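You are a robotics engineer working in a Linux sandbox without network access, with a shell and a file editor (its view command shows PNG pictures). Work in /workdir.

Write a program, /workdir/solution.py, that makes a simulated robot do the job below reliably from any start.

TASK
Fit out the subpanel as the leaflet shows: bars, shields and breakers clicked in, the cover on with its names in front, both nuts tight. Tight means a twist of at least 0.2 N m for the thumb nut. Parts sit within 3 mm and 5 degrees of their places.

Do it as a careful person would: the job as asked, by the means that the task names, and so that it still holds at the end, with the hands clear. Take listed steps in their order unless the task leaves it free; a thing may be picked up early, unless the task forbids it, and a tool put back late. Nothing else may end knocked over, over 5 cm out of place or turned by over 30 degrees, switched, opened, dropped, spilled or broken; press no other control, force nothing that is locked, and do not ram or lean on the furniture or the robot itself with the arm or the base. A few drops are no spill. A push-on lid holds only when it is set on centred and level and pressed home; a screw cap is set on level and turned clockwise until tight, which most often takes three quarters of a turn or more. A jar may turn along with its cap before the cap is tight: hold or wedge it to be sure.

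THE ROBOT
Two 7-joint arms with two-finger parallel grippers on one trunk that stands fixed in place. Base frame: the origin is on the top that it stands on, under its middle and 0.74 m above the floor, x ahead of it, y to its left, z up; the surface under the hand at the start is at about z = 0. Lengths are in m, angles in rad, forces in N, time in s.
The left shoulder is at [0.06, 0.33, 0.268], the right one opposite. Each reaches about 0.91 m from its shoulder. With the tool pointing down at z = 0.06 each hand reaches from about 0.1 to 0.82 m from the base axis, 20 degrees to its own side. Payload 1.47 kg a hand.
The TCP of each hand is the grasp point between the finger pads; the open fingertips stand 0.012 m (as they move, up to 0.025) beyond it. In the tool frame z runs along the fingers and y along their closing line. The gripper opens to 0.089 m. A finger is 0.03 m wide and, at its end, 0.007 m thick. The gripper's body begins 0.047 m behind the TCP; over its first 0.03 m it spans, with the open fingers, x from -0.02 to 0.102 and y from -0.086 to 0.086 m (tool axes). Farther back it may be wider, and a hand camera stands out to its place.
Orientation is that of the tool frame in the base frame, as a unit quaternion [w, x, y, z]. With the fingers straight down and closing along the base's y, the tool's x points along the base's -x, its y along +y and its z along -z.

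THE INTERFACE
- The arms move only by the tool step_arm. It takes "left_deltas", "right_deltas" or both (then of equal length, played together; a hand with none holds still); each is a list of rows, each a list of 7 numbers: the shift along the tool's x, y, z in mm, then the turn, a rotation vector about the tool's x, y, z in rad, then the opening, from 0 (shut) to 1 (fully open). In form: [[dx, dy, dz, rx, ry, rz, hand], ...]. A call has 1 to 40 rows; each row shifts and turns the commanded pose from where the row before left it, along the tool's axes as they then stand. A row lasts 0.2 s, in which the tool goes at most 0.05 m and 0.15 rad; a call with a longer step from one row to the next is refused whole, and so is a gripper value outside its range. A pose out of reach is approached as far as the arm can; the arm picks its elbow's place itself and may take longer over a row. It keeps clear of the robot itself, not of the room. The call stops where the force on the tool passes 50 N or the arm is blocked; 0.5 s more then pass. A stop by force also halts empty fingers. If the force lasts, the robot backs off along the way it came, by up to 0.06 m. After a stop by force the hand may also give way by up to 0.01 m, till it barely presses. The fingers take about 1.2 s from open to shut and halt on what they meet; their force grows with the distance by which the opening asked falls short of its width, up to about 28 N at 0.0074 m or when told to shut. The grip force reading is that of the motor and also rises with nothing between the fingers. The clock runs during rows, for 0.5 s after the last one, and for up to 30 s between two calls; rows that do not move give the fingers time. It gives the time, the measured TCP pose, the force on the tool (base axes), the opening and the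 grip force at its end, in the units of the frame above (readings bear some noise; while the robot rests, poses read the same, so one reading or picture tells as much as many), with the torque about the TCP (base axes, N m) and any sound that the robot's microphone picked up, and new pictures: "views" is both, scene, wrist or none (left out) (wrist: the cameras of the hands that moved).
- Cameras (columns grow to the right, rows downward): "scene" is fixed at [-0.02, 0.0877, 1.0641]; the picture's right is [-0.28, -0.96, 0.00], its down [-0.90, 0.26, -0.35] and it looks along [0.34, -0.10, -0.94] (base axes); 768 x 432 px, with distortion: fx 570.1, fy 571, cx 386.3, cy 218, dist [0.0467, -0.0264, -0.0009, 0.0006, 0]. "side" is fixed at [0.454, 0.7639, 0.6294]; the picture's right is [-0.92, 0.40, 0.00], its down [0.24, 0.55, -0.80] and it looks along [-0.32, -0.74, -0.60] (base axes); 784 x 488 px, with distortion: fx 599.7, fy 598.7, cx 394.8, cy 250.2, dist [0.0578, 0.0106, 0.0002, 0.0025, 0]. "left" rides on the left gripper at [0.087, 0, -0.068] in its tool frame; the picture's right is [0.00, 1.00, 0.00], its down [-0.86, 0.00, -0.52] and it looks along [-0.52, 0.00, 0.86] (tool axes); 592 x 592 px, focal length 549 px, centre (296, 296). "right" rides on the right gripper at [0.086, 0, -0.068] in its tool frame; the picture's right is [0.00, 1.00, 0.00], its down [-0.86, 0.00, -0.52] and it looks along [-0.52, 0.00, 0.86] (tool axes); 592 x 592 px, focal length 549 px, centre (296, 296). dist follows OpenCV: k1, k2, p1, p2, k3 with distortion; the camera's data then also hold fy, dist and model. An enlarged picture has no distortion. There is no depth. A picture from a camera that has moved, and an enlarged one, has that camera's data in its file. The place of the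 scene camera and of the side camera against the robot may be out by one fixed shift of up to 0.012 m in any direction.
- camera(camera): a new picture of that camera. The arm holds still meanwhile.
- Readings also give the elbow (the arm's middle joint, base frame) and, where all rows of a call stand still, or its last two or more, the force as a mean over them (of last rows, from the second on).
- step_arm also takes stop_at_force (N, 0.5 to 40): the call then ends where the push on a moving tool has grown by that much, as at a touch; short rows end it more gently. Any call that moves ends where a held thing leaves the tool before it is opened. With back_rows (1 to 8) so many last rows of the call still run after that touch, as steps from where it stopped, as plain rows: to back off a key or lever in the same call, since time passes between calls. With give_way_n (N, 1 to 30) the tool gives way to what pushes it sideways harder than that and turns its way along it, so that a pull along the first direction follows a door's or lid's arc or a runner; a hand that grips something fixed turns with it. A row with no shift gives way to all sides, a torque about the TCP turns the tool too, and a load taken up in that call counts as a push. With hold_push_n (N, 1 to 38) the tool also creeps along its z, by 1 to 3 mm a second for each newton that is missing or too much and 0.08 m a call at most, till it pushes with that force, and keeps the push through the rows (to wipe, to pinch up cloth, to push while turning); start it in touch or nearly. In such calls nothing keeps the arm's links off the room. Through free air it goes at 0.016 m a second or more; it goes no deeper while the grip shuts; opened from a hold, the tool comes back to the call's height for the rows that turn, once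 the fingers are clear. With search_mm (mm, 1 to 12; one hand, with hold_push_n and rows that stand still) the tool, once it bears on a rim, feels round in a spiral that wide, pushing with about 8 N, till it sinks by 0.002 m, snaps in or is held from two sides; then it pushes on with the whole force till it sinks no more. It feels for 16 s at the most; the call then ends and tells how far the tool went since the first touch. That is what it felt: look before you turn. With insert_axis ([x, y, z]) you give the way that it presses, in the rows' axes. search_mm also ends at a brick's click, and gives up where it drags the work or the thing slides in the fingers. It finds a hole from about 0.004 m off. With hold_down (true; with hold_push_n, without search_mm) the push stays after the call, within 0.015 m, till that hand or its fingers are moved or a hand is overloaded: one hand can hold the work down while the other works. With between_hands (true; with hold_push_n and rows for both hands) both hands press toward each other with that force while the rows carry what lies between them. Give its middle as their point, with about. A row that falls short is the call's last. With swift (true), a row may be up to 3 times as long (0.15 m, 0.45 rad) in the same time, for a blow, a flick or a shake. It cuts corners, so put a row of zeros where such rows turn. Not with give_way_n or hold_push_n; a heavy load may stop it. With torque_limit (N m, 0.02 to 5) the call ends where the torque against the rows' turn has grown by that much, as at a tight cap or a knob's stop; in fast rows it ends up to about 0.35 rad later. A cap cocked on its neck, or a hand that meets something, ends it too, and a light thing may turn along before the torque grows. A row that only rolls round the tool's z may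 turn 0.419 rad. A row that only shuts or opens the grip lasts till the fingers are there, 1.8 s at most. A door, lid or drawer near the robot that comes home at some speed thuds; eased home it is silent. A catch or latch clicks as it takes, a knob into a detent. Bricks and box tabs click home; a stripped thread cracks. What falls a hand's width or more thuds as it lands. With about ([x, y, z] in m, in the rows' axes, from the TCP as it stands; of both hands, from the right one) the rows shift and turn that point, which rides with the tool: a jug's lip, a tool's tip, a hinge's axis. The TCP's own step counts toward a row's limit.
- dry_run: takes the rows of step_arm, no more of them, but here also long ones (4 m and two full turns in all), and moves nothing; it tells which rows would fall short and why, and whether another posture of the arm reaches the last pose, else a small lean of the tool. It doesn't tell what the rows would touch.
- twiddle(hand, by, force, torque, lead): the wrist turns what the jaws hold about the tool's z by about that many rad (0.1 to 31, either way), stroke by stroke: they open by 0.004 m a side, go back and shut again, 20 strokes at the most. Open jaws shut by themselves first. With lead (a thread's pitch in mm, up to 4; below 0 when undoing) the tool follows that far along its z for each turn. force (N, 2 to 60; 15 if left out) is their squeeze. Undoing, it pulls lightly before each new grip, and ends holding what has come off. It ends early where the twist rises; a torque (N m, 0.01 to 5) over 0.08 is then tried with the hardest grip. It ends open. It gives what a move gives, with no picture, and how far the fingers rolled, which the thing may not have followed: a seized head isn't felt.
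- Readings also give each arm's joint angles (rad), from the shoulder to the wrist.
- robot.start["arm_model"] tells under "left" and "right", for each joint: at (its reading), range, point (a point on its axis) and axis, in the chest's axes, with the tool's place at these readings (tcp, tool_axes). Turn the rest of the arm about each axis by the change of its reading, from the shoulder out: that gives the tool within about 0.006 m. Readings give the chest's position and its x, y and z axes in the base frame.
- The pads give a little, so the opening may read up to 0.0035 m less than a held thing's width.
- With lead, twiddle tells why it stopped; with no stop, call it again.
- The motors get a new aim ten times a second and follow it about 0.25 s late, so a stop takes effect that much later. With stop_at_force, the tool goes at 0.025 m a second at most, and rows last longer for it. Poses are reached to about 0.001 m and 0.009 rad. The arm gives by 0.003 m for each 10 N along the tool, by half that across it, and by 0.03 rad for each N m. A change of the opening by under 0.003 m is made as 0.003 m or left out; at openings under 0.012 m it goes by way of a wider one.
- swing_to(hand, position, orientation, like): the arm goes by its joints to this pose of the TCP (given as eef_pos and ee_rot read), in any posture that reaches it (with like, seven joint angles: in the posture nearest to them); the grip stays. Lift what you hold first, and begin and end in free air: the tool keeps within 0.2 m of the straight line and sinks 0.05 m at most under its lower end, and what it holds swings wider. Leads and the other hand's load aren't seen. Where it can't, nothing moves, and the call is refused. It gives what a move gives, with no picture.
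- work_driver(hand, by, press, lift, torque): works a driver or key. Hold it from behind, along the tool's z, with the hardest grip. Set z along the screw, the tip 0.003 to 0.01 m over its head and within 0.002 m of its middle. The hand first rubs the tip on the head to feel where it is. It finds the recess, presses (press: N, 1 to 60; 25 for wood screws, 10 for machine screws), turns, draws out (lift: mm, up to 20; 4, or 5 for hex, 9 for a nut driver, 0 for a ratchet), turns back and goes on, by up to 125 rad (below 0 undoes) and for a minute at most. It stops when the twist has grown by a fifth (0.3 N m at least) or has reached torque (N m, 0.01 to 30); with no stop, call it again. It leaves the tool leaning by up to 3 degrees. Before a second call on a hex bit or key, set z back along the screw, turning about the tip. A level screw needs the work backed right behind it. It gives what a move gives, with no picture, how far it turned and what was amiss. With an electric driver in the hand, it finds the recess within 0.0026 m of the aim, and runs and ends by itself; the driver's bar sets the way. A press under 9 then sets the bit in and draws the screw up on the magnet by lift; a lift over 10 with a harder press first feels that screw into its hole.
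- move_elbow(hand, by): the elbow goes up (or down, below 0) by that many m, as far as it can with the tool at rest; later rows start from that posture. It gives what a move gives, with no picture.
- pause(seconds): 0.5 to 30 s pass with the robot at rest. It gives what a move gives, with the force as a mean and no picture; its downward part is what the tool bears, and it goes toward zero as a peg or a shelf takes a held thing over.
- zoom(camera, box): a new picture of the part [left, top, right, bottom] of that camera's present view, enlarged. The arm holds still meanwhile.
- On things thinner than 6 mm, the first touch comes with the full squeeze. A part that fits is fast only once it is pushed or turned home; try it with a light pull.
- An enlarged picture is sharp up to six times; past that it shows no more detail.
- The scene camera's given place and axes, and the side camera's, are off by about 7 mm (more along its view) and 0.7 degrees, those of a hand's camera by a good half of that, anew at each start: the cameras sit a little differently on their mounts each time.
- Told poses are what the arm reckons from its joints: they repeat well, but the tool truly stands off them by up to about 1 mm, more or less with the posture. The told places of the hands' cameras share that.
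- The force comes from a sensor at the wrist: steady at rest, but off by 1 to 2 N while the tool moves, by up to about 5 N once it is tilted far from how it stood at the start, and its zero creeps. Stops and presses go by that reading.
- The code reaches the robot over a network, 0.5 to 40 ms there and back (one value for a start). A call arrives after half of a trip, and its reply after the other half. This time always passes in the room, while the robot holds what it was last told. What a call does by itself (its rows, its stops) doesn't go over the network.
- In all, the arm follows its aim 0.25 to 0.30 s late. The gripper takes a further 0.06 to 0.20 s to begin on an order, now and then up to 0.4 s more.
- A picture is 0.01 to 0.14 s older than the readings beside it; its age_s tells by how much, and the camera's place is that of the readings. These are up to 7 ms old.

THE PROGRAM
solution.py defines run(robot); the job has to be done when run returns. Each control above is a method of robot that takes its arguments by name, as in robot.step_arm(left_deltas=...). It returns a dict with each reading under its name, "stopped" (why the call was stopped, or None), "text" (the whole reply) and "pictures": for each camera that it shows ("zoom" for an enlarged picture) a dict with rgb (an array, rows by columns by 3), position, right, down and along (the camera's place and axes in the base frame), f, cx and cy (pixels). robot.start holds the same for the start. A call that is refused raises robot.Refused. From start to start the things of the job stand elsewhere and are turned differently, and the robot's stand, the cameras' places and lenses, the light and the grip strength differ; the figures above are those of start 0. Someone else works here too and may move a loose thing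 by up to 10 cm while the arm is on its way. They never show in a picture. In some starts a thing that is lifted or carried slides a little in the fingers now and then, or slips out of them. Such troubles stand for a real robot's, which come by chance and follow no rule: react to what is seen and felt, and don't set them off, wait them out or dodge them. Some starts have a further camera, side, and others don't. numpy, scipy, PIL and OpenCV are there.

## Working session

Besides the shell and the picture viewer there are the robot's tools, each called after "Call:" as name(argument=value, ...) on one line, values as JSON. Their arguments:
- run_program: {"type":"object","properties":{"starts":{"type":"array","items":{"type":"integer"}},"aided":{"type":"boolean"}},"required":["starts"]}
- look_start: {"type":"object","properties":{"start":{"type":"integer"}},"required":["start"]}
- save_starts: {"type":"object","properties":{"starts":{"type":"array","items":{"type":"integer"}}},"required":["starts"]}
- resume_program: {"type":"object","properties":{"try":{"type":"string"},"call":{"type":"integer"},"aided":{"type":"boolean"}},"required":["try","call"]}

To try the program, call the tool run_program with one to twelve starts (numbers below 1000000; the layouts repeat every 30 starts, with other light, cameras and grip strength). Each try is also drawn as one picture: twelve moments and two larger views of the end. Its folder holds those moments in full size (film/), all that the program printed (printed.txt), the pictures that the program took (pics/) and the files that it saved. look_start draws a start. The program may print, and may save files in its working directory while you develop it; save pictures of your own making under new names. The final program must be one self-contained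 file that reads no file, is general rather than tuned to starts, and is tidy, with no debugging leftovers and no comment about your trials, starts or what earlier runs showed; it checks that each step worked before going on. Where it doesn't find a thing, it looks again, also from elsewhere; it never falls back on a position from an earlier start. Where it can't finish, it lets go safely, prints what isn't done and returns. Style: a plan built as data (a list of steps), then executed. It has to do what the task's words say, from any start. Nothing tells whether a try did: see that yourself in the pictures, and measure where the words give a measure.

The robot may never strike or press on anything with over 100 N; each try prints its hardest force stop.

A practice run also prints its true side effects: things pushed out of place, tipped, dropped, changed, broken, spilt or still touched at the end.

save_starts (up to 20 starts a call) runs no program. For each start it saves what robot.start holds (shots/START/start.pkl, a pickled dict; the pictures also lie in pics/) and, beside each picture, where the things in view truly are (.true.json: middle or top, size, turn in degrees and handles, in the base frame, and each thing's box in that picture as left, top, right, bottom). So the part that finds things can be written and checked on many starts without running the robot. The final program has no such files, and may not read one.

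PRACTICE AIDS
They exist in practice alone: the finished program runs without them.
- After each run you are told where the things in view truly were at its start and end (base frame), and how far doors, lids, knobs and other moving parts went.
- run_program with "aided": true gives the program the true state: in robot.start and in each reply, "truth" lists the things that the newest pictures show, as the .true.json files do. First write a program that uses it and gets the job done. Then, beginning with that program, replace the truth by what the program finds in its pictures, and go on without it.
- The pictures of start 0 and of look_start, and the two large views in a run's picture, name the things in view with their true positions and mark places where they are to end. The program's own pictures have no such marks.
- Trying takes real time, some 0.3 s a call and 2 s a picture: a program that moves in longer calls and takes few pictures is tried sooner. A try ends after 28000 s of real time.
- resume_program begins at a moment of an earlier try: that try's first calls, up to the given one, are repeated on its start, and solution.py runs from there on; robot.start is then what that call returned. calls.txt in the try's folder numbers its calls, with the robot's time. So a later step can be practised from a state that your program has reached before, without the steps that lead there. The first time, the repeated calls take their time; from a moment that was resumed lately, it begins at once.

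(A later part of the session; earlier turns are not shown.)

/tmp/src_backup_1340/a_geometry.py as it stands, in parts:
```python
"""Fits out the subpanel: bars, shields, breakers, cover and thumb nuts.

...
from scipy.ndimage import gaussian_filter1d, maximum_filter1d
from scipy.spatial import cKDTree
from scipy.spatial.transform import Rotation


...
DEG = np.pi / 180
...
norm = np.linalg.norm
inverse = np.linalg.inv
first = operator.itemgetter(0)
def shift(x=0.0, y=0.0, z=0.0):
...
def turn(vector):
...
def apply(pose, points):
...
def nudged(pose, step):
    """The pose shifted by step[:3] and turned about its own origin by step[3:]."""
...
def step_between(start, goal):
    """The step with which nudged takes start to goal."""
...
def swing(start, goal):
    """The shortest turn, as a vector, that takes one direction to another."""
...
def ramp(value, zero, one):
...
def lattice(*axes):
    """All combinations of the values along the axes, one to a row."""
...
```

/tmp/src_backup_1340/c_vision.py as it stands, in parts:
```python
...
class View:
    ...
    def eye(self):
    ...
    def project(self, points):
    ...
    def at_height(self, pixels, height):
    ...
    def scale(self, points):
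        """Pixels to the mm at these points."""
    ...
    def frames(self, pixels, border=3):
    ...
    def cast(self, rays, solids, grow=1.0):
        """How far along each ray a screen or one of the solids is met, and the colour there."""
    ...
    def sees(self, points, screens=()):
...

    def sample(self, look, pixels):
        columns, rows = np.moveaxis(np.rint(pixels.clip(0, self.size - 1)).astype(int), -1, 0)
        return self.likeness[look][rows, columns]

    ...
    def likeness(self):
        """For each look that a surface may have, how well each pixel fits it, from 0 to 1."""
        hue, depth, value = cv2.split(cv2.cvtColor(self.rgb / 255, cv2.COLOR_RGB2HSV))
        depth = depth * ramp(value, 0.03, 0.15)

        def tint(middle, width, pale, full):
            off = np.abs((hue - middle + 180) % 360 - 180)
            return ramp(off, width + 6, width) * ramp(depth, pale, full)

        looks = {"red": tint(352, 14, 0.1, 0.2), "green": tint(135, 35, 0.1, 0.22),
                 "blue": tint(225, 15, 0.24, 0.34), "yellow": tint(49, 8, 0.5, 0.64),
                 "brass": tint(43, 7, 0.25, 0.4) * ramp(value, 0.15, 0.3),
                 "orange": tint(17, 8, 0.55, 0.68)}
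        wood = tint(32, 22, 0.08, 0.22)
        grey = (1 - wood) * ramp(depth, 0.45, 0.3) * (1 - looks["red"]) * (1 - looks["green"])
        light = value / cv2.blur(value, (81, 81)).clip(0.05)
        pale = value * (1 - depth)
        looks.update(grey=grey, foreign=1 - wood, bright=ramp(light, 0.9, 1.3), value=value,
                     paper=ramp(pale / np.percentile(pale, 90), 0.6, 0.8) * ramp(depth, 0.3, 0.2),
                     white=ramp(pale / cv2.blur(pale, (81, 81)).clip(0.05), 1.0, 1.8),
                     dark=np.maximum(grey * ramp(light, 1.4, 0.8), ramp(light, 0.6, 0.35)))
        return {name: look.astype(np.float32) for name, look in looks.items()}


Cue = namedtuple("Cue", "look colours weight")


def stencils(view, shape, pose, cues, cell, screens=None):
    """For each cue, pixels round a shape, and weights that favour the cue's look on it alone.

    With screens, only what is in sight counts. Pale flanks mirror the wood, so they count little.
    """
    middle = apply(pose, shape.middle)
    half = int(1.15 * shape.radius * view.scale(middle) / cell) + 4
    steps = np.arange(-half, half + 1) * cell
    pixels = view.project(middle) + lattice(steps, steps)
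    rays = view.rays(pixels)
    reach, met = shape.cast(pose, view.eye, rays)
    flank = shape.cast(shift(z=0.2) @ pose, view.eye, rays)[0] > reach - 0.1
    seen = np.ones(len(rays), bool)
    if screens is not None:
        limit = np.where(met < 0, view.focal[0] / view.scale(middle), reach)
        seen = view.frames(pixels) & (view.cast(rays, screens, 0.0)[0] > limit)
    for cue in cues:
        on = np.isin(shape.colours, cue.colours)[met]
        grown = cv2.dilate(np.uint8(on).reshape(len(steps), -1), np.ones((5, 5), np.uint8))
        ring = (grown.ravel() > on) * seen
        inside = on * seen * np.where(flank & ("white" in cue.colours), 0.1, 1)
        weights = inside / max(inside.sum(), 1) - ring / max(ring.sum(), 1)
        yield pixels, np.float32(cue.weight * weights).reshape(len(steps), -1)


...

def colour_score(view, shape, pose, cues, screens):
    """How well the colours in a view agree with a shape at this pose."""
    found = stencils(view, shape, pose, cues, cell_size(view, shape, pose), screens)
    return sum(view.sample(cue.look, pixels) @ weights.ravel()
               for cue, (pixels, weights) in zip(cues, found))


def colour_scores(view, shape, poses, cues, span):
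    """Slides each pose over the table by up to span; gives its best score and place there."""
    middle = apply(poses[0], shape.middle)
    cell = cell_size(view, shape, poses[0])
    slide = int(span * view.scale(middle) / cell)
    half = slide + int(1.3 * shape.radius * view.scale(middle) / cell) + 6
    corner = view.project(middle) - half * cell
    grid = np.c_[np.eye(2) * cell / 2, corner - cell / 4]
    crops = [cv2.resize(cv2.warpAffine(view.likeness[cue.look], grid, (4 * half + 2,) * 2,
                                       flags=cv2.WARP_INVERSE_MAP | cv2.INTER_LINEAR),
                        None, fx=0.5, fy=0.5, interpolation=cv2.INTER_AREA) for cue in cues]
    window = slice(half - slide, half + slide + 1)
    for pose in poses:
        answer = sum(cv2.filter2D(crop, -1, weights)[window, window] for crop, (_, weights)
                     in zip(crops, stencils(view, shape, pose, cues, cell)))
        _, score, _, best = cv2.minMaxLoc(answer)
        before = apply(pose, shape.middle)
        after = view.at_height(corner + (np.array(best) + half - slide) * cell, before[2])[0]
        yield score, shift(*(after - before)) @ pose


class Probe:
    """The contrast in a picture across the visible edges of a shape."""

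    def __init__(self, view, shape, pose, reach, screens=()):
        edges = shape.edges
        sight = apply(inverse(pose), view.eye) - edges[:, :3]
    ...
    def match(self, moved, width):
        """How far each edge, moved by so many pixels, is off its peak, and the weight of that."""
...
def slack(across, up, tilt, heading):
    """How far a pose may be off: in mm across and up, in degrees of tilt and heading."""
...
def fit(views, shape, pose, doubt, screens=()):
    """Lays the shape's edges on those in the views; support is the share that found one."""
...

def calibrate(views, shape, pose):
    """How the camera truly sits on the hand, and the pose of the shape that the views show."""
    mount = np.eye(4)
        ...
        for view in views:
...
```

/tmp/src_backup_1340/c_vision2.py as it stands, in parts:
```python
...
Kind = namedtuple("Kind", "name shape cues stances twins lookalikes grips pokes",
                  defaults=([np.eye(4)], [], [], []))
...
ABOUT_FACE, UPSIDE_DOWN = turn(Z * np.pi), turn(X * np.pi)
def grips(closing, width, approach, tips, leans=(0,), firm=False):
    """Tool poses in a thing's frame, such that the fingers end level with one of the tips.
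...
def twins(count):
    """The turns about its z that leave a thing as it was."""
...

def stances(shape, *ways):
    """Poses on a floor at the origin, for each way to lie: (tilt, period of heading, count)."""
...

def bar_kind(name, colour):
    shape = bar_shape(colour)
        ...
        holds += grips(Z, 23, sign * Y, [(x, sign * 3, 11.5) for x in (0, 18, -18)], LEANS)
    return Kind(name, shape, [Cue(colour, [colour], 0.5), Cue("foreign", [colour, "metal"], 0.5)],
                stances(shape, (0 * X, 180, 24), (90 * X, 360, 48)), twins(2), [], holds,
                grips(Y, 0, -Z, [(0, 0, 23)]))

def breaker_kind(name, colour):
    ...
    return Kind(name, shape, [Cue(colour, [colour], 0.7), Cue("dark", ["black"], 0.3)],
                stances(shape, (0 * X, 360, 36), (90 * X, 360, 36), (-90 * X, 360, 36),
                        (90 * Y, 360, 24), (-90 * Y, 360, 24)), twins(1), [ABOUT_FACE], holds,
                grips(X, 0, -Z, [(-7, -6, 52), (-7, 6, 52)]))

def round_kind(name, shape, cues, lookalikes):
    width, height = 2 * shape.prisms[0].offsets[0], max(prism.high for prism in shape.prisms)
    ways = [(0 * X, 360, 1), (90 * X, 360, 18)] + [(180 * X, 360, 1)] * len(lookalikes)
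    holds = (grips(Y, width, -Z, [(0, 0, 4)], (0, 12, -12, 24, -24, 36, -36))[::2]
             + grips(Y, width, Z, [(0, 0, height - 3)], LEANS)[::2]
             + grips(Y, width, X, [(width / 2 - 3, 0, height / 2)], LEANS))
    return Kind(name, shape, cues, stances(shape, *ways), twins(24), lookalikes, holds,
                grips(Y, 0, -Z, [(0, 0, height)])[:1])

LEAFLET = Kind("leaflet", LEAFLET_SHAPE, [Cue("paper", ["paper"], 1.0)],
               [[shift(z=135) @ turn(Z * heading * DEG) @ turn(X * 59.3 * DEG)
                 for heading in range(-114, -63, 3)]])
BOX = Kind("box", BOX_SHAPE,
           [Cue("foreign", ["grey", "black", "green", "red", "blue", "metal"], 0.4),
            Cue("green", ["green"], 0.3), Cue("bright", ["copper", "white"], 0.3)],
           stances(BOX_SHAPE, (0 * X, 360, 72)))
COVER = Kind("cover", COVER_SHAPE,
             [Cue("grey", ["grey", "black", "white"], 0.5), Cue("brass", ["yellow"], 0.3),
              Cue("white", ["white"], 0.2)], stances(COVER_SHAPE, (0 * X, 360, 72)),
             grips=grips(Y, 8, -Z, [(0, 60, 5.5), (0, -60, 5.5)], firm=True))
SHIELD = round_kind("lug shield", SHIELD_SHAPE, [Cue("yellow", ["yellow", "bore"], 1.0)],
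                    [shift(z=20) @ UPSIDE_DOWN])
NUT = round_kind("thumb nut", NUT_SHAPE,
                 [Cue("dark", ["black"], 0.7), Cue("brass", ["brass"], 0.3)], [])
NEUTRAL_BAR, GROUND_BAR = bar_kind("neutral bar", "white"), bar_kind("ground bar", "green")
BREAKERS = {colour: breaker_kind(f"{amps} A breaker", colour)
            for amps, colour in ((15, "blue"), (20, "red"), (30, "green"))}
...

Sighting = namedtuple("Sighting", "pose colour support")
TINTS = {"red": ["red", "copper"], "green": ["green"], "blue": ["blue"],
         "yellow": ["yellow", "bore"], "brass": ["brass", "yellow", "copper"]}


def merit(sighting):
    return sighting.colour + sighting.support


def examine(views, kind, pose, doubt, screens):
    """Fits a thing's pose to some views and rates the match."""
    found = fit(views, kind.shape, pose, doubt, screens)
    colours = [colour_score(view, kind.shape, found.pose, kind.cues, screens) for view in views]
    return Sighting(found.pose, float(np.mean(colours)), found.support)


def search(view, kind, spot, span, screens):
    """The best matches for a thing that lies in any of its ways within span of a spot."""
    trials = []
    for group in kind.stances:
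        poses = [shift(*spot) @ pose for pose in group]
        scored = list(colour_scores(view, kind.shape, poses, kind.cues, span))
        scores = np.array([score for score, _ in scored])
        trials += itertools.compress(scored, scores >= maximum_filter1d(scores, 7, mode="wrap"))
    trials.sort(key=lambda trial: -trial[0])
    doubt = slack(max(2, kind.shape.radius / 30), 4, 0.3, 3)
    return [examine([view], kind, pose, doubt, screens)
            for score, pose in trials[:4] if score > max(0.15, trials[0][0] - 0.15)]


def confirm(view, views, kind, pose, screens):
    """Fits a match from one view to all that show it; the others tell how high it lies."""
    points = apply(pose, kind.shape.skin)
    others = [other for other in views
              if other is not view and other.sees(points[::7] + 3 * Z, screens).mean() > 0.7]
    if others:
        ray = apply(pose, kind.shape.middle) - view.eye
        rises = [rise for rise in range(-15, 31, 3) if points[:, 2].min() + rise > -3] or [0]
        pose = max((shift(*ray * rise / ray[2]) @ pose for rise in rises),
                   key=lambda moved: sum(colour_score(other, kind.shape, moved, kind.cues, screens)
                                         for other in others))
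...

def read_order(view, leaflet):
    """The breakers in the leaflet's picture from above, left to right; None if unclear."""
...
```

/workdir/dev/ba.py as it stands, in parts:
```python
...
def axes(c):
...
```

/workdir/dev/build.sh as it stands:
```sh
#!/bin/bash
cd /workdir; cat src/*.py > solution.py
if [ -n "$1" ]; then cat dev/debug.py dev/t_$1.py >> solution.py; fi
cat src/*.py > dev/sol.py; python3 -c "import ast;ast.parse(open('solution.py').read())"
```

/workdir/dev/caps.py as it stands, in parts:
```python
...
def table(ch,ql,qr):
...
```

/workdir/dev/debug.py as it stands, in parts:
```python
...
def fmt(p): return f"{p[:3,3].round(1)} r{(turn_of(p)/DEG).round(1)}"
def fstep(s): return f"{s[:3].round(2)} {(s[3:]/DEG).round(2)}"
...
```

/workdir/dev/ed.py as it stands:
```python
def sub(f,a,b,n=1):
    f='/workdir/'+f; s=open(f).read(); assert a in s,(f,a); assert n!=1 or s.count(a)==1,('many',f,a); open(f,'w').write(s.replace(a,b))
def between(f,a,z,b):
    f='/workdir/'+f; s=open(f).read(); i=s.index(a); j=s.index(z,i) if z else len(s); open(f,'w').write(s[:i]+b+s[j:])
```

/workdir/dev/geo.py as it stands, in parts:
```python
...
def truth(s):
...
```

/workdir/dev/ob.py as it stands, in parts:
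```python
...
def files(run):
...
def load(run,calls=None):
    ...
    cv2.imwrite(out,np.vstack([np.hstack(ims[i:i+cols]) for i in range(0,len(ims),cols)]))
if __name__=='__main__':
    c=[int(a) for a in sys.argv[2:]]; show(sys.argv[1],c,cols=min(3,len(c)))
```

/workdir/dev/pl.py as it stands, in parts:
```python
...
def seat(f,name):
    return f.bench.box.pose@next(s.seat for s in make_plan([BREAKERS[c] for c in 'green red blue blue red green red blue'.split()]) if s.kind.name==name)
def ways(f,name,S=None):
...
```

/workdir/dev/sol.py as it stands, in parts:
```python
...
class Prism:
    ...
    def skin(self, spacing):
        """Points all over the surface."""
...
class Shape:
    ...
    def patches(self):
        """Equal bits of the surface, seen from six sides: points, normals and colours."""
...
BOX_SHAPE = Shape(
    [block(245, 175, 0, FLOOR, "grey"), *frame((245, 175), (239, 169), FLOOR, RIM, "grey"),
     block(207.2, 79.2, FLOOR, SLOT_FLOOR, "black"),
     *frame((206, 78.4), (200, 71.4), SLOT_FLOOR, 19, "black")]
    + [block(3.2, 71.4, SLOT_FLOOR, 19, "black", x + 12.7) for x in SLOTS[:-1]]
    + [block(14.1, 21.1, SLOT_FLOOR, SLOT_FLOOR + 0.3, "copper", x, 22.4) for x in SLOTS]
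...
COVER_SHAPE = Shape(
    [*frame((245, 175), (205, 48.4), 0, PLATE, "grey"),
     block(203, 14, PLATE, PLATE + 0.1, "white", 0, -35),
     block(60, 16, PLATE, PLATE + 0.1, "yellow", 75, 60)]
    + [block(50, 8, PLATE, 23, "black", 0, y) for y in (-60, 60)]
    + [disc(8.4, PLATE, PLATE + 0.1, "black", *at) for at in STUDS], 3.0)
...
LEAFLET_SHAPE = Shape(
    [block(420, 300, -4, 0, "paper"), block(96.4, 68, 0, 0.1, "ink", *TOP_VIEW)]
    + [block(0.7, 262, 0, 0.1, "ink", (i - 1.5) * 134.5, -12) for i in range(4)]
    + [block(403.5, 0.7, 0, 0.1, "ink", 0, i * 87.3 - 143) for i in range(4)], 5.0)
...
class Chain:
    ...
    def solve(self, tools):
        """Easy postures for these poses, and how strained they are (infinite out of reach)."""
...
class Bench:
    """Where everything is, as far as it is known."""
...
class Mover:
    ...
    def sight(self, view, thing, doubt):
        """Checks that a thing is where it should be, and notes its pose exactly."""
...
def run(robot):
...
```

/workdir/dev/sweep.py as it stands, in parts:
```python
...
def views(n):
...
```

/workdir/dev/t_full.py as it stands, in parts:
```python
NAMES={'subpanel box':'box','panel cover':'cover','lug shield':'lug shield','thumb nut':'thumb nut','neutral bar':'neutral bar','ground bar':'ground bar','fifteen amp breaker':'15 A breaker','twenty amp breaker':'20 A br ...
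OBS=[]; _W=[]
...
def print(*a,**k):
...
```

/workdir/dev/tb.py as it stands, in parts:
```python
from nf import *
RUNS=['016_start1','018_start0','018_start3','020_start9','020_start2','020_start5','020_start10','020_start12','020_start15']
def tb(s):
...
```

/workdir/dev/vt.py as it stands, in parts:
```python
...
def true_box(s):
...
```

```bash
cd /workdir/dev; python3 - <<'E'
from ed import *
between('src/c_vision.py','def stencils(','class Probe:','''def colour_score(view, shape, pose, cues, screens):
    """How much more a view has the cues' looks on a shape at this pose than round it.

    Pale flanks mirror the wood, so they count little.
    """
    middle = apply(pose, shape.middle)
    cell = np.clip(shape.radius / 18, 1.5, 8)
    steps = np.arange(-1.15 * shape.radius - 4 * cell, 1.15 * shape.radius + 5 * cell, cell)
    pixels = view.project(middle) + lattice(steps, steps) * view.scale(middle)
    rays = view.rays(pixels)
    reach, met = shape.cast(pose, view.eye, rays)
    flank = shape.cast(shift(z=0.2) @ pose, view.eye, rays)[0] > reach - 0.1
    weights = np.where(flank & np.isin(shape.colours, PALE)[met], 0.1, 1)
    limit = np.where(met < 0, view.focal[0] / view.scale(middle), reach)
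    seen = view.frames(pixels) & (view.cast(rays, screens, 0.0)[0] > limit)
    score = 0.0
    for cue in cues:
        on = np.isin(shape.colours, cue.colours)[met]
        grown = cv2.dilate(np.uint8(on).reshape(len(steps), -1), np.ones((5, 5), np.uint8))
        inside, round_it = (view.sample(cue.look, pixels) @ mask / max(mask.sum(), 1)
                            for mask in (on * seen * weights, (grown.ravel() > on) * seen))
        score += cue.weight * max(inside - round_it, 0)
    return score


''')
sub('src/c_vision.py','''Cue = namedtuple("Cue", "look colours weight")
''','''Cue = namedtuple("Cue", "look colours weight")
PALE = ["white", "metal"]
''')
sub('src/c_vision.py',"return self.likeness[look][rows, columns]","return self.likeness[look][rows, columns] / 255")
sub('src/c_vision.py',"how well each pixel fits it, from 0 to 1.","how well each pixel fits it, from 0 to 255.")
sub('src/c_vision.py',"return {name: look.astype(np.float32) for name, look in looks.items()}","return {name: np.uint8(255 * look) for name, look in looks.items()}")
sub('src/c_vision.py',"white=ramp(pale / cv2.blur(pale, (81, 81)).clip(0.05), 1.0, 1.8),","white=grey * ramp(pale / cv2.blur(pale, (81, 81)).clip(0.05), 0.9, 1.5),")
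between('src/c_vision.py','def calibrate(',None,'''def calibrate(views, shape, guesses):
    """How the camera truly sits on the hand, and the pose of a shape that stands on the table.

    The guesses are the poses at which the shape appears in each of the views.
    """
    mount, pose = inverse(views[0].told) @ views[0].pose, guesses[0]
    doubt = np.r_[slack(50, 0.7, 0.1, 20).diagonal(), 4, 4, 8, np.full(3, 0.6 * DEG)]
    for _ in range(3):
        normal, pull = np.diag(1 / doubt ** 2), np.zeros(12)
        pull[2:5] = -np.r_[pose[2, 3], swing(Z, pose[:3, 2])[:2]] / doubt[2:5] ** 2
        pull[6:] = -step_between(np.eye(4), mount) / doubt[6:] ** 2
        for view, guess in zip(views, guesses):
            seen = fit([view], shape, guess, slack(1.5, 1.5, 0.5, 0.5))
            probe = Probe(view, shape, seen.pose, 3)
            by_shape = probe.jacobian(pose[:3, 3])
            by_mount = -probe.jacobian(view.eye) @ np.kron(np.eye(2), view.pose[:3, :3])
            jacobian = np.c_[by_shape, by_mount]
            weight = 20 * ramp(seen.support, 0.3, 0.6) / max(len(jacobian), 1)
            normal += weight * jacobian.T @ jacobian
            pull += weight * jacobian.T @ by_shape @ step_between(pose, seen.pose)
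        step = np.linalg.solve(normal, pull)
        pose, mount = nudged(pose, step[:6]), nudged(mount, step[6:])
        guesses = [pose] * len(views)
        for view in views:
            view.pose = view.told @ mount
    return mount, pose


''')
sub('src/c_vision2.py','''def bar_kind(name, colour):''','''def bar_kind(name, colour, cues):''')
sub('src/c_vision2.py','''    return Kind(name, shape, [Cue(colour, [colour], 0.5), Cue("foreign", [colour, "metal"], 0.5)],
                stances(shape, (0 * X, 180, 24), (90 * X, 360, 48)), twins(2), [], holds,
                grips(Y, 0, -Z, [(0, 0, 23)]))''','''    return Kind(name, shape, cues, stances(0 * X, 90 * X), twins(2), [], holds,
                grips(Y, 0, -Z, [(0, 0, 23)]))''')
between('src/c_vision2.py','def stances(','def bar_kind','''def stances(*tilts):
    """The ways in which a thing comes to rest, from their turns in degrees."""
    return [turn(tilt * DEG) for tilt in tilts]


''')
sub('src/c_vision2.py','''                stances(shape, (0 * X, 360, 36), (90 * X, 360, 36), (-90 * X, 360, 36),
                        (90 * Y, 360, 24), (-90 * Y, 360, 24)), twins(1), [ABOUT_FACE], holds,
''','''                stances(0 * X, 90 * X, -90 * X, 90 * Y, -90 * Y), twins(1), [ABOUT_FACE], holds,
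''')
sub('src/c_vision2.py','''    ways = [(0 * X, 360, 1), (90 * X, 360, 18)] + [(180 * X, 360, 1)] * len(lookalikes)
''','')
sub('src/c_vision2.py','stances(shape, *ways), twins(24)','stances(0 * X, 90 * X, 180 * X), twins(24)')
sub('src/c_vision2.py','''[Cue("paper", ["paper"], 1.0)],
               [[shift(z=135) @ turn(Z * heading * DEG) @ turn(X * 59.3 * DEG)
                 for heading in range(-114, -63, 3)]])''','''[Cue("paper", ["paper"], 1.0)], stances(60 * X))''')
sub('src/c_vision2.py','''0.3)],
           stances(BOX_SHAPE, (0 * X, 360, 72)))''','''0.3)], stances(0 * X))''')
sub('src/c_vision2.py','stances(COVER_SHAPE, (0 * X, 360, 72))','stances(0 * X)')
sub('src/c_vision2.py','''NEUTRAL_BAR, GROUND_BAR = bar_kind("neutral bar", "white"), bar_kind("ground bar", "green")
''','''NEUTRAL_BAR = bar_kind("neutral bar", "white",
                       [Cue("white", PALE, 0.5), Cue("grey", PALE, 0.5), Cue("green", PALE, -1.0)])
GROUND_BAR = bar_kind("ground bar", "green",
                      [Cue("green", ["green"], 0.75), Cue("grey", ["metal"], 0.25)])
''')
between('src/c_vision2.py','Sighting = namedtuple','def read_order','''Sighting = namedtuple("Sighting", "pose colour support")
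SOURCES = {"red": ["red", "copper"], "green": ["green"], "blue": ["blue"], "white": PALE,
           "yellow": ["yellow", "bore"], "brass": ["brass", "yellow", "copper"]}


def merit(sighting):
    return sighting.colour + sighting.support


def examine(views, kind, pose, doubt, screens):
    """Fits a thing's pose to some views and rates the match."""
    found = fit(views, kind.shape, pose, doubt, screens)
    colours = [colour_score(view, kind.shape, found.pose, kind.cues, screens) for view in views]
    shares = [view.shows(kind.shape, found.pose, screens) + 1e-3 for view in views]
    return Sighting(found.pose, float(np.average(colours, weights=shares)), found.support)


class Clues:
    """What a view tells of where a kind of thing lies, leaving out what known solids explain."""

    def __init__(self, view, kind, solids):
        self.view, self.shape = view, kind.shape
        columns, rows = (np.arange(2, length, 4) for length in view.size)
        reach, colours = view.cast(view.rays(lattice(columns, rows)), solids, 0.0)

        def picture(cells):
            return cv2.resize(cv2.dilate(np.float32(cells).reshape(len(rows), -1), None),
                              view.size.tolist(), interpolation=cv2.INTER_NEAREST)

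        self.depth = picture(np.minimum(reach, 2000))
        self.gains = []
        for cue in kind.cues:
            known = np.isin(colours, [*SOURCES.get(cue.look, set(colours) - {""}), "paper", "ink"])
            gain = np.float32(view.likeness[cue.look]) / 255 - 0.4 * (cue.weight > 0)
            self.gains.append(cue.weight * np.minimum(gain, 1 - picture(known)))
        self.bearers = [np.isin(kind.shape.patches[2], cue.colours) for cue in kind.cues]
        self.size = kind.shape.radius * view.scale(view.at_height(view.size / 2, 30)[0])
        self.ridges, self.lines = view.ridges(), None

    def place(self, poses, points):
        """For each pose and point: the number of its pixel, whether it is in sight, and where."""
        local = (np.float32(inverse(self.view.pose) @ poses)[:, :3]
                 @ np.float32(np.c_[points, np.ones(len(points))].T))
        depth, (width, height) = np.maximum(local[:, 2], 1), self.view.size.tolist()
        u, v = (local[:, i] / depth * float(self.view.focal[i]) + float(self.view.centre[i] + 0.5)
                for i in (0, 1))
        framed = (u > 1) & (u < width - 1) & (v > 1) & (v < height - 1)
        number = (v.astype(np.int32) * width + u.astype(np.int32)) * framed
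        return number, framed & (depth < self.depth.ravel()[number] + 4), np.array([u, v])

    def votes(self, points):
        """How much each point looks like the thing's middle, and whether it is in sight."""
        look = cv2.resize(sum(gain.clip(0) for gain in self.gains), None, fx=0.25, fy=0.25,
                          interpolation=cv2.INTER_AREA)
        blobs = cv2.GaussianBlur(look, (0, 0), self.size / 12, borderType=cv2.BORDER_CONSTANT)
        blobs -= 0.7 * cv2.GaussianBlur(blobs, (0, 0), self.size / 4)
        (number,), (seen,), _ = self.place(np.eye(4)[None], points)
        return cv2.resize(blobs.clip(0) ** 0.5, self.view.size.tolist()).ravel()[number] * seen, seen

    def focus(self, share):
        """Blurs the edges to suit poses that are off by this share of the thing's size."""
        blur = float(np.clip(0.4 * share * self.size, 1.2, 6))
        self.lines = np.array([cv2.GaussianBlur(ridge, (0, 0), blur).ravel() * 2.5 * blur
                               for ridge in self.ridges]).clip(0, 0.8) - 0.2

    def rate(self, poses):
        """How well the colours and the edges agree with each of many poses."""
        eyes = np.float32((inverse(poses) @ self.view.pose)[:, :3, 3])

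        def facing(points, normals):
            return eyes @ np.float32(normals.T) - np.float32((points * normals).sum(1))

        points, normals, _ = self.shape.patches
        number, seen, _ = self.place(poses, points)
        areas = facing(points, normals).clip(0) * seen
        colour = sum((gain.ravel()[number[:, on]] * areas[:, on]).sum(1)
                     for gain, on in zip(self.gains, self.bearers))
        edges = self.shape.edges[::len(self.shape.edges) // 200 + 1]
        number, seen, pixels = self.place(poses, edges[:, :3])
        du, dv = self.place(poses, edges[:, :3] + edges[:, 3:6])[2] - pixels
        way = np.rint(np.arctan2(dv, du) * (8 / np.pi)).astype(np.int32) % 8
        one, other = (facing(edges[:, :3], edges[:, i:i + 3]) > 0 for i in (6, 9))
        seen &= np.where(edges[:, 12] > 0, one ^ other, one | other)
        return (12 * colour / norm(eyes - self.shape.middle, axis=1) / len(points)
                + (self.lines[way, number] * seen).sum(1) / (0.6 * (edges[:, 12] == 0).sum()))


def leads(clues, kind):
    """The places where the views agree on the most of a thing's looks, the best first."""
    height = np.ptp(apply(kind.stances[0], kind.shape.skin)[:, 2]) / 2
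    points = lattice(range(-40, 720, 8), range(-760, 760, 8), height + np.arange(-4, 80, 8))
    votes, voters = np.sum([clue.votes(points) for clue in clues], axis=0)
    votes /= voters + 0.5
    while votes.max() > 0.04:
        best = points[votes.argmax()]
        yield best
        votes[norm((points - best) * (1, 1, 0.3), axis=1) < kind.shape.radius] = 0


def scatter(shape, poses, shifts, turns):
    """The poses shifted, and turned about the shape's middle and its own axes."""
    moved = poses.copy()
    moved[:, :3, :3] = poses[:, :3, :3] @ Rotation.from_rotvec(turns).as_matrix()
    moved[:, :3, 3] += (poses - moved)[:, :3, :3] @ shape.middle + shifts
    return moved


def fittest(kind, poses, scores, count):
    """The best poses that differ from one another."""
    corners = lattice(*zip(kind.shape.low, kind.shape.high))
    marks = np.array([apply(twin, corners) for twin in kind.twins])
    places = (poses[:, None, :3, 3] + corners @ poses[:, :3, :3].transpose(0, 2, 1)).reshape(-1, 24)
    chosen = []
    for _ in range(count):
        chosen.append(poses[scores.argmax()])
        apart = cdist(places, apply(chosen[-1], marks).reshape(-1, 24)).min(1)
        scores = scores - 10 * (apart < 0.55 * kind.shape.radius)
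    return np.array(chosen)


def evolve(clues, kind, spot, draw):
    """Breeds poses of a thing near a spot, with ever smaller changes, to match the clues."""
    shape, count = kind.shape, 4000
    poses = np.array([turn(Z * heading) @ stance @ shift(*-shape.middle) for heading, stance
                      in zip(draw.uniform(-np.pi, np.pi, count), itertools.cycle(kind.stances))])
    poses = scatter(shape, shift(*spot) @ poses,
                    draw.normal(size=(count, 3)) * (shape.radius / 4, shape.radius / 4, 10),
                    draw.normal(size=(count, 3)) * draw.choice([0, 0.2, 0.6], (count, 1)))
    slender = shape.radius / norm((shape.high - shape.middle) * (1 - np.eye(3)), axis=1)
    for share, keep in ((0.14, 40), (0.1, 30), (0.07, 24), (0.05, 16), (0.035, 10), (0.02, 4)):
        for clue in clues:
            clue.focus(share)
        for _ in range(2):
            lowest = (poses[:, 2, :3] @ shape.skin[::5].T).min(1) + poses[:, 2, 3]
            scores = np.mean([clue.rate(poses) for clue in clues], axis=0) - ramp(lowest, -4, -40)
            parents = fittest(kind, poses, scores, keep)
            shifts, turns = draw.normal(size=(2, 720, 3)) * draw.uniform(0.3, 1.3, (720, 1)) * share
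            poses = np.vstack([parents, scatter(shape, parents.repeat(720 // keep, 0),
                                                shifts * shape.radius * (0.5, 0.5, 1),
                                                turns * slender)])
    return parents


def sightings(views, kind, solids, spots=None, seed=0):
    """The best match for a kind of thing at each of the spots, or at the most likely ones."""
    clues, draw = [Clues(view, kind, solids) for view in views], np.random.default_rng(seed)
    doubt = slack(1.5, 2, 90 / kind.shape.radius, 60 / kind.shape.radius)
    for spot in spots or itertools.islice(leads(clues, kind), 4):
        yield max((examine(views, kind, pose, doubt, solids)
                   for pose in evolve(clues, kind, spot, draw)), key=merit)


''')
sub('src/c_vision.py','''    def sample(self, look, pixels):''','''    def shows(self, shape, pose, screens):
        """The share of a shape that is in sight."""
        points = shape.skin[::len(shape.skin) // 100 + 1]
        return self.sees(apply(pose, points) + 3 * Z, screens).mean()

    def ridges(self):
        """For eight directions, where the picture has an edge that runs that way."""
        dx, dy = (cv2.Sobel(self.rgb, -1, *order) / 8 for order in ((1, 0), (0, 1)))
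        strength = np.sqrt((dx ** 2 + dy ** 2).sum(2))
        doubled = np.arctan2(2 * (dx * dy).sum(2), (dx ** 2 - dy ** 2).sum(2))
        crest = cv2.Canny(np.uint8(self.rgb), 16, 28, L2gradient=True) > 0
        return [crest * strength / (strength + 8) * ramp(-np.cos(doubled - i * np.pi / 4), 0.5, 0.9)
                for i in range(8)]

    def sample(self, look, pixels):''')
sub('src/a_geometry.py','from scipy.spatial import cKDTree\n','from scipy.spatial import cKDTree\nfrom scipy.spatial.distance import cdist\n')
E
./build.sh full
cat > tf.py <<'E'
from ob import *
RUNS=['016_start1','018_start0','018_start3','020_start9','020_start2','020_start5','020_start10','020_start12','020_start15']
NAMES={'subpanel box':'box','panel cover':'cover','lug shield':'lug shield','thumb nut':'thumb nut','neutral bar':'neutral bar','ground bar':'ground bar','fifteen amp breaker':'15 A breaker','twenty amp breaker':'20 A breaker','thirty amp breaker':'30 A breaker'}
def err(s,kind,pose):
    T=[t for t in geo.truth(s%30) if NAMES.get(t['name'])==kind.name]; c=apply(pose,kind.shape.middle)
    t=min(T,key=lambda t:norm(np.array(t['centre'])*1000-c)); return norm(c-np.array(t['centre'])*1000), abs(t['tilt']-np.arccos(np.clip(pose[2,2],-1,1))/DEG)
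class FA:
    def __init__(s,y): s.chain=type('c',(),dict(shoulder=np.array([60,y,268.])))
def test(run,seed=0):
    s=int(run.split('start')[1]); d,F=files(run); V=load(run,[c for c in sorted(F) if c<52]); t0=time.time()
    names=lambda v:[t.kind.name+'?'*t.lost for t in v.things]
    posts=(Bench([FA(330),FA(-330)]).posts,np.eye(4)); out=run+' '
    lv=[v for v in V.values() if 'leaflet?' in names(v)][-1]
    solids=[posts]
    for side in ('left','right'):
        cal=[v for v in V.values() if v.o['side']==side and 'leaflet' in names(v) and not any(t.lost for t in v.things) and len(v.things)<=5][-4:]
        G=[next(sightings([v],BOX,[],[v.things[0].middle],seed)) for v in cal]
        mount,box=calibrate(cal,BOX_SHAPE,[g.pose for g in G])
        out+=f"\n  cal {' '.join(f'{g.colour:.2f}/{g.support:.2f}' for g in G)} joint {examine(cal,BOX,box,slack(.2,.2,.05,.05),[]).support:.2f} {fmt(mount)} box {fstep(step_between(true_box(s),box))}\n  "
        if side=='left':
            solids.append((BOX_SHAPE,box)); q=max(sightings([lv],LEAFLET,solids,None,seed),key=merit); o=read_order(lv,q.pose); solids.append((LEAFLET_SHAPE,q.pose))
            out+=f"leaflet {q.colour:.2f}/{q.support:.2f} {o and ''.join(k.name[0] for k in o)}|"
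        vs=[v for v in V.values() if v.o['side']==side and ('cover?' in names(v) or 'thumb nut?' in names(v))][:2]
        for v in vs: v.pose=v.told@mount
        for kind in [COVER,GROUND_BAR,NEUTRAL_BAR] if side=='left' else [BREAKERS[c] for c in 'green red blue blue red green red blue'.split()]+2*[SHIELD,NUT]:
            R=[]
            for q in sightings(vs,kind,solids,None,seed):
                R.append(q)
                if merit(q)>1.3: break
            q=max(R,key=merit); e,tl=err(s,kind,q.pose); solids.append((kind.shape,q.pose))
            out+=f" {kind.name[:3]} {q.colour:.2f}/{q.support:.2f}".replace('0.','.')+(f"({len(R)})" if len(R)>1 else '')+(f" BAD{e:.0f},{tl:.0f}" if e>4 or (tl>8 and not (kind is NUT and tl>172)) else '')
    print(out,f'{time.time()-t0:.0f}s',flush=True)
if __name__=='__main__':
    from multiprocessing import Pool
    cv2.setNumThreads(1)
    with Pool(2) as p: p.map(test,sys.argv[1:] or RUNS,1)
E
OMP_NUM_THREADS=1 OPENBLAS_NUM_THREADS=1 timeout 570 python3 tf.py
```

```text
016_start1 
  cal 0.82/0.82 0.91/0.82 0.85/0.84 0.83/0.86 joint 0.83 [-2.3  1.8  6.8] r[-0.02  0.36  0.24] box [-0.07  0.52  0.02] [ 0.03 -0.01 -0.58]
  leaflet 0.60/0.76 32112321| cov .92/.94 gro .70/.80 neu .85/.82
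  cal 0.82/0.81 0.85/0.87 0.87/0.83 0.88/0.80 joint 0.73 [ 2.3 -2.   2.3] r[-0.59  0.13 -0.22] box [-1.49  0.73  0.  ] [ 0.08 -0.01  0.1 ]
   30  .70/.72 20  .74/.74 15  .87/.80 15  .80/.75 20  .75/.82 30  .61/.71 20  .73/.78 15  .58/.74 lug .88/.66 thu .71/.66 BAD3,163 lug .81/.66 thu .71/.72 23s
018_start0 
  cal 0.81/0.84 0.83/0.82 0.88/0.80 0.83/0.83 joint 0.81 [-0.7 -1.3  2.3] r[ 0.09 -0.07 -0.  ] box [ 0.31 -1.77  0.02] [-0.03  0.02  0.33]
  leaflet 0.57/0.53 None| cov .89/.95 gro .72/.78 neu .83/.79 BAD1,14
  cal 0.83/0.82 0.84/0.83 0.88/0.81 0.82/0.83 joint 0.81 [-2.7 -2.  -2.8] r[ 0.3  -0.03  0.13] box [-0.39  0.31  0.  ] [-0.    0.03  0.45]
   30  .72/.77 20  .89/.87 15  .83/.89 15  .76/.83 20  .76/.85 30  .68/.72 20  .73/.85 15  .83/.83 lug .95/.82 thu .70/.83 lug .92/.79 thu .70/.83 24s
020_start9 
  cal 0.86/0.84 0.88/0.82 0.87/0.81 0.79/0.86 joint 0.82 [-2.1 -5.9 -6. ] r[0.19 0.03 0.16] box [-0.71 -0.52  0.04] [-0.02  0.02  0.13]
  leaflet 0.48/0.42 None| cov .85/.95 gro .74/.81 neu .81/.77(2)
  cal 0.88/0.78 0.80/0.84 0.85/0.83 0.79/0.48 joint 0.81 [ 1.8 -6.1  7.8] r[ 0.26 -0.13 -0.1 ] box [-1.33  0.3   0.12] [-0.    0.01  0.08]
   30  .72/.74 20  .80/.87 15  .86/.84 15  .81/.89 20  .69/.80 30  .73/.77 20  .66/.78 15  .83/.88 lug .93/.80 thu .76/.83 lug .87/.82 thu .78/.85 23s
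018_start3 
  cal 0.90/0.80 0.88/0.76 0.84/0.81 0.81/0.83 joint 0.79 [-3.8  2.7 10.5] r[ 0.23 -0.12  0.12] box [-0.45 -0.33  0.05] [0.   0.02 0.29]
  leaflet 0.45/0.24 None| cov .86/.96 gro .64/.78 neu .79/.62(4) BAD107,86
  cal 0.89/0.80 0.88/0.82 0.82/0.78 0.90/0.75 joint 0.78 [-1.9 -1.2 -2.9] r[-0.19 -0.33 -0.06] box [-0.45  1.   -0.  ] [0.01 0.01 0.02]
   30  .65/.71 20  .72/.86 15  .81/.78 15  .66/.75 20  .69/.79 30  .61/.64(4) 20  .67/.82 15  .70/.75 lug .88/.73 thu .64/.81 lug .88/.77 thu .57/.80 27s
020_start2 
  cal 0.83/0.80 0.87/0.78 0.87/0.81 0.88/0.87 joint 0.80 [-1.4 -2.6 -0.4] r[-0.21  0.4   0.18] box [-0.22  0.47  0.04] [ 0.04 -0.02 -0.34]
  leaflet 0.33/0.42 None| cov .91/.95 gro .90/.81 BAD2,20 neu .81/.78 BAD1,15
  cal 0.85/0.80 0.87/0.86 0.78/0.49 0.87/0.74 joint 0.77 [1.1 4.  6.2] r[-0.38 -0.08 -0.11] box [-0.68  1.2  -0.02] [ 0.03 -0.   -0.19]
   30  .73/.74 20  .83/.70 BAD10,12 15  .87/.81 15  .83/.86 20  .74/.80 30  .75/.79 20  .75/.76 15  .78/.83 lug .90/.82 thu .76/.79 lug .92/.80 thu .71/.86 24s
020_start5 
  cal 0.93/0.83 0.88/0.80 0.90/0.81 0.83/0.86 joint 0.82 [-1.5 -0.9  4.3] r[-0.01  0.12  0.14] box [ 0.31 -0.93  0.03] [ 0.01 -0.03 -0.46]
  leaflet 0.58/0.51 None| cov .89/.96 gro .89/.68 neu .62/.72 BAD2,15
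  cal 0.91/0.73 0.86/0.78 0.88/0.74 0.89/0.73 joint 0.74 [ 1.2  1.7 -1.4] r[0.16 0.33 0.06] box [ 0.45  0.47 -0.04] [ 0.02 -0.   -0.58]
   30  .86/.76 20  .69/.79 15  .82/.59 BAD5,20 15  .83/.82 20  .70/.79 30  .65/.67 20  .75/.79 15  .78/.76 lug .86/.70 thu .61/.78 lug .87/.68 thu .61/.80 23s
020_start10 
  cal 0.82/0.78 0.86/0.79 0.91/0.77 0.82/0.81 joint 0.78 [-2.8 -3.2 -1.6] r[-0.36  0.13  0.17] box [ 0.69 -0.35  0.03] [-0.01 -0.03  0.13]
  leaflet 0.66/0.79 32112321| cov .92/.94 gro .83/.83 neu .86/.75
  cal 0.85/0.72 0.83/0.78 0.89/0.75 0.87/0.74 joint 0.74 [-0.5 -0.4 -3.9] r[0.18 0.22 0.14] box [ 0.04 -0.71 -0.02] [-0.02 -0.05  0.08]
   30  .84/.76 20  .77/.86 15  .87/.78 15  .80/.80 20  .72/.67 30  .65/.68 20  .72/.68 15  .77/.78 lug .90/.74 thu .66/.82 lug .91/.74 thu .61/.82 24s
020_start12 
  cal 0.88/0.76 0.87/0.71 0.86/0.76 0.83/0.79 joint 0.74 [-0.3 -1.6 13.9] r[-0.15  0.24  0.13] box [ 0.06 -0.01  0.11] [ 0.02 -0.03  0.16]
  leaflet 0.65/0.58 32112321| cov .91/.89 gro .72/.76 neu .80/.71 BAD2,13
  cal 0.87/0.69 0.82/0.52 0.86/0.69 0.89/0.63 joint 0.68 [-1.8 -3.6  2.2] r[ 0.32 -0.06  0.05] box [0.24 1.13 0.06] [ 0.01 -0.    0.37]
   30  .64/.72 20  .78/.82 15  .87/.78 15  .79/.84 20  .70/.80 30  .64/.63(4) 20  .71/.77 15  .75/.63 lug .88/.73 thu .65/.78 lug .90/.75 thu .64/.79 25s
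020_start15 
  cal 0.87/0.75 0.86/0.77 0.87/0.79 0.82/0.80 joint 0.71 [1.2 1.6 2.7] r[ 0.14  0.08 -0.02] box [ 0.75 -0.98  0.  ] [-0.01 -0.06 -0.09]
  leaflet 0.66/0.74 32112321| cov .90/.84 gro .61/.72 neu .79/.74 BAD7,13
  cal 0.87/0.80 0.82/0.84 0.88/0.79 0.84/0.79 joint 0.79 [ -0.9   0.3 -10. ] r[0.13 0.15 0.09] box [ 0.12  0.64 -0.06] [ 0.01 -0.04  0.13]
   30  .75/.82 20  .85/.90 15  .89/.89 15  .75/.84 20  .68/.81 30  .77/.80 20  .69/.78 15  .76/.85 lug .86/.81 thu .64/.80 lug .85/.84 thu .65/.86 25s
```

```bash
cd /workdir/dev; python3 - <<'E'
from ed import *
between('src/c_vision2.py','def scatter(','def fittest','''def scatter(shape, poses, shifts, turns, level):
    """The poses shifted, and turned about the shape's own axes or, if level, about the vertical."""
    if level:
        turns = poses[:, 2, :3] * (poses[:, 2, :3] * turns).sum(1, keepdims=True)
    moved = poses.copy()
    moved[:, :3, :3] = poses[:, :3, :3] @ Rotation.from_rotvec(turns).as_matrix()
    moved[:, :3, 3] += (poses - moved)[:, :3, :3] @ shape.middle + shifts
    return moved


''')
sub('src/c_vision2.py','def evolve(clues, kind, spot, draw):','def evolve(clues, kind, spot, level, draw):')
sub('src/c_vision2.py','draw.choice([0, 0.2, 0.6], (count, 1)))','draw.choice([0.2, 0.6], (count, 1)), level)')
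sub('src/c_vision2.py','turns * slender)])','turns * slender, level)])')
between('src/c_vision2.py','    doubt = slack(1.5, 2, 90','def read_order','''    for spot in spots or itertools.islice(leads(clues, kind), 4):
        level, tilted = (
            max((examine(views, kind, pose, slack(1.5, 2, tilt, 60 / kind.shape.radius), solids)
                 for pose in evolve(clues, kind, spot, tilt < 0.3, draw)), key=merit)
            for tilt in (0.2, 0.3 + 70 / kind.shape.radius))
        yield tilted if merit(tilted) > merit(level) + 0.12 else level


''')
sub('src/c_vision2.py','stances(60 * X)','stances(59.3 * X)')
E
./build.sh full
cat > tg.py <<'E'
from tf import *
for run in RUNS:
    s=int(run.split('start')[1]); d,F=files(run); V=load(run,[c for c in sorted(F) if c<52])
    names=lambda v:[t.kind.name+'?'*t.lost for t in v.things]
    if s==9: continue
    vs=[v for v in V.values() if v.o['side']=='left' and ('cover?' in names(v))][:2]
    last=list(V.values())[-1]
    solids=[(t.shape,t.pose) for t in last.things[:3]]+[(Bench([FA(330),FA(-330)]).posts,np.eye(4))]
    q=next(sightings(vs,GROUND_BAR,solids)); solids.append((GROUND_BAR.shape,q.pose))
    clues=[Clues(v,NEUTRAL_BAR,solids) for v in vs]
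    for c in clues: c.focus(0.03)
    L=list(itertools.islice(leads(clues,NEUTRAL_BAR),4))
    print(run,' | '.join(f"{l.round().astype(int)} {q.colour:.2f}/{q.support:.2f} r{np.mean([c.rate(q.pose[None]) for c in clues]):.2f} e%.0f,%.0f"%err(s,NEUTRAL_BAR,q.pose) for l,q in zip(L,sightings(vs,NEUTRAL_BAR,solids))))
    if s==3: cv2.imwrite('/tmp/m.png',np.hstack([np.hstack([c.view.rgb[::2,::2,::-1],np.dstack([(sum(c.gains)[::2,::2]+.4).clip(0,1)*255]*3)]) for c in clues]))
E
python3 tg.py
```

```text
016_start1 [184 224   8] 0.86/0.82 r1.94 e1,0 | [216 232  72] 0.85/0.81 r1.93 e1,0 | [144 224   8] 0.71/0.70 r1.70 e6,0 | [320  96  16] 0.16/0.43 r0.24 e168,0
018_start0 [184 232   8] 0.86/0.74 r2.02 e2,0 | [208 248  88] 0.79/0.52 r1.49 e6,0 | [368 168  32] 0.81/0.36 r0.87 e185,0 | [184 272  24] 0.86/0.74 r2.02 e2,0
018_start3 [216 240  16] 0.68/0.75 r0.98 e1,0 | [368 192  32] 0.67/0.66 r0.24 e160,90 | [400 232  32] 0.59/0.30 r0.56 e179,90 | [288 192  32] 0.71/0.90 r0.29 e107,90
020_start2 [208 352  40] 0.81/0.77 r1.26 e8,0 | [352 304  24] 0.72/0.38 r0.64 e161,90 | [424 360  40] 0.56/0.47 r0.27 e224,78 | [376 344  88] 0.47/0.47 r0.38 e183,90
020_start5 [192 248  24] 0.76/0.70 r1.07 e5,0 | [336 192  24] 0.51/0.35 r0.53 e146,137 | [376 232  24] 0.55/0.46 r0.54 e181,90 | [216 272  88] 0.47/0.54 r0.39 e29,0
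020_start10 [224 256  24] 0.86/0.72 r2.06 e2,0 | [200 288   8] 0.86/0.72 r2.06 e2,0 | [400 224  40] 0.54/0.26 r0.37 e186,0 | [240 224  64] 0.81/0.73 r1.99 e2,17
020_start12 [232 248  32] 0.83/0.71 r1.43 e7,0 | [376 184  24] 0.65/0.61 r0.25 e151,90 | [408 232  40] 0.55/0.39 r0.53 e181,90 | [304 184  24] 0.72/0.87 r0.34 e108,90
020_start15 [208 352  24] 0.79/0.66 r1.28 e6,0 | [224 384  80] 0.68/0.56 r0.88 e12,0 | [368 712  16] 0.50/0.32 r0.22 e374,90 | [360 672  56] 0.56/0.38 r0.22 e349,90[ WARN:0@22.169] global loadsave.cpp:1063 imwrite_ Unsupported depth image for selected encoder is fallbacked to CV_8U.
```

View /tmp/m.png

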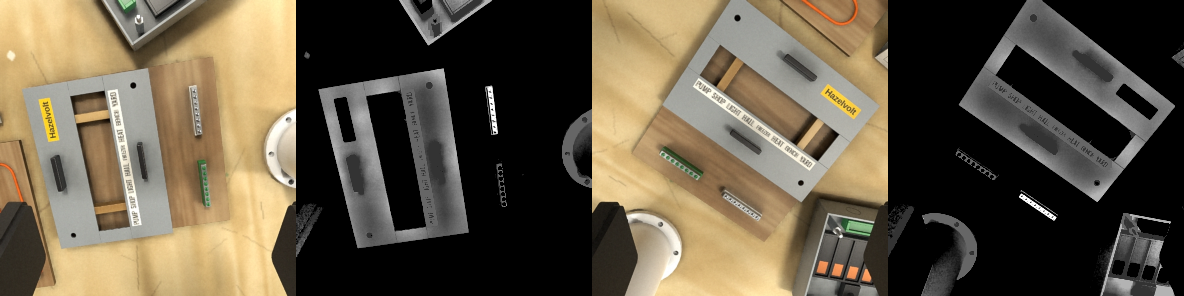

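```bash
cd /workdir/dev; python3 - <<'E'
from ed import *
sub('src/c_vision2.py','''        areas = facing(points, normals).clip(0) * seen
''','''        areas = facing(points, normals).clip(0) * seen
        areas[:, self.pale] *= np.maximum(poses[:, 2, :3] @ normals[self.pale].T, 0.1)
''')
sub('src/c_vision2.py','''        self.size = kind''','''        self.pale = np.isin(kind.shape.patches[2], PALE)
        self.size = kind''')
E
./build.sh full; python3 tg.py 2>/dev/null
```

```text
016_start1 [184 224   8] 0.86/0.82 r1.97 e1,0 | [216 232  72] 0.85/0.82 r1.96 e1,0 | [144 224   8] 0.86/0.82 r1.96 e1,0 | [320  96  16] 0.19/0.47 r0.33 e169,0
018_start0 [184 232   8] 0.86/0.74 r2.03 e2,0 | [208 248  88] 0.86/0.73 r2.03 e2,0 | [368 168  32] 0.80/0.41 r0.90 e179,0 | [184 272  24] 0.86/0.74 r2.03 e2,0
018_start3 [216 240  16] 0.68/0.75 r1.23 e1,0 | [368 192  32] 0.65/0.57 r0.32 e147,90 | [400 232  32] 0.59/0.66 r0.52 e182,90 | [288 192  32] 0.71/0.88 r0.28 e107,90
020_start2 [208 352  40] 0.85/0.77 r1.44 e2,0 | [352 304  24] 0.73/0.37 r0.75 e156,90 | [424 360  40] 0.86/0.77 r0.14 e224,76 | [376 344  88] 0.40/0.30 r0.50 e181,90
020_start5 [192 248  24] 0.78/0.73 r1.36 e1,0 | [336 192  24] 0.49/0.29 r0.04 e151,90 | [376 232  24] 0.48/0.81 r0.49 e182,90 | [216 272  88] 0.55/0.66 r0.80 e22,18
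020_start10 [224 256  24] 0.86/0.72 r2.04 e2,0 | [200 288   8] 0.86/0.72 r2.04 e2,0 | [400 224  40] 0.54/0.63 r0.37 e186,0 | [240 224  64] 0.85/0.74 r1.94 e2,4
020_start12 [232 248  32] 0.87/0.74 r1.44 e2,0 | [376 184  24] 0.64/0.43 r0.38 e150,90 | [408 232  40] 0.55/0.43 r0.48 e181,90 | [304 184  24] 0.68/0.85 r0.32 e108,90
020_start15 [208 352  24] 0.76/0.66 r1.28 e4,0 | [224 384  80] 0.73/0.58 r1.23 e7,0 | [368 712  16] 0.39/0.28 r0.08 e376,122 | [360 672  56] 0.55/0.40 r0.17 e340,125
```

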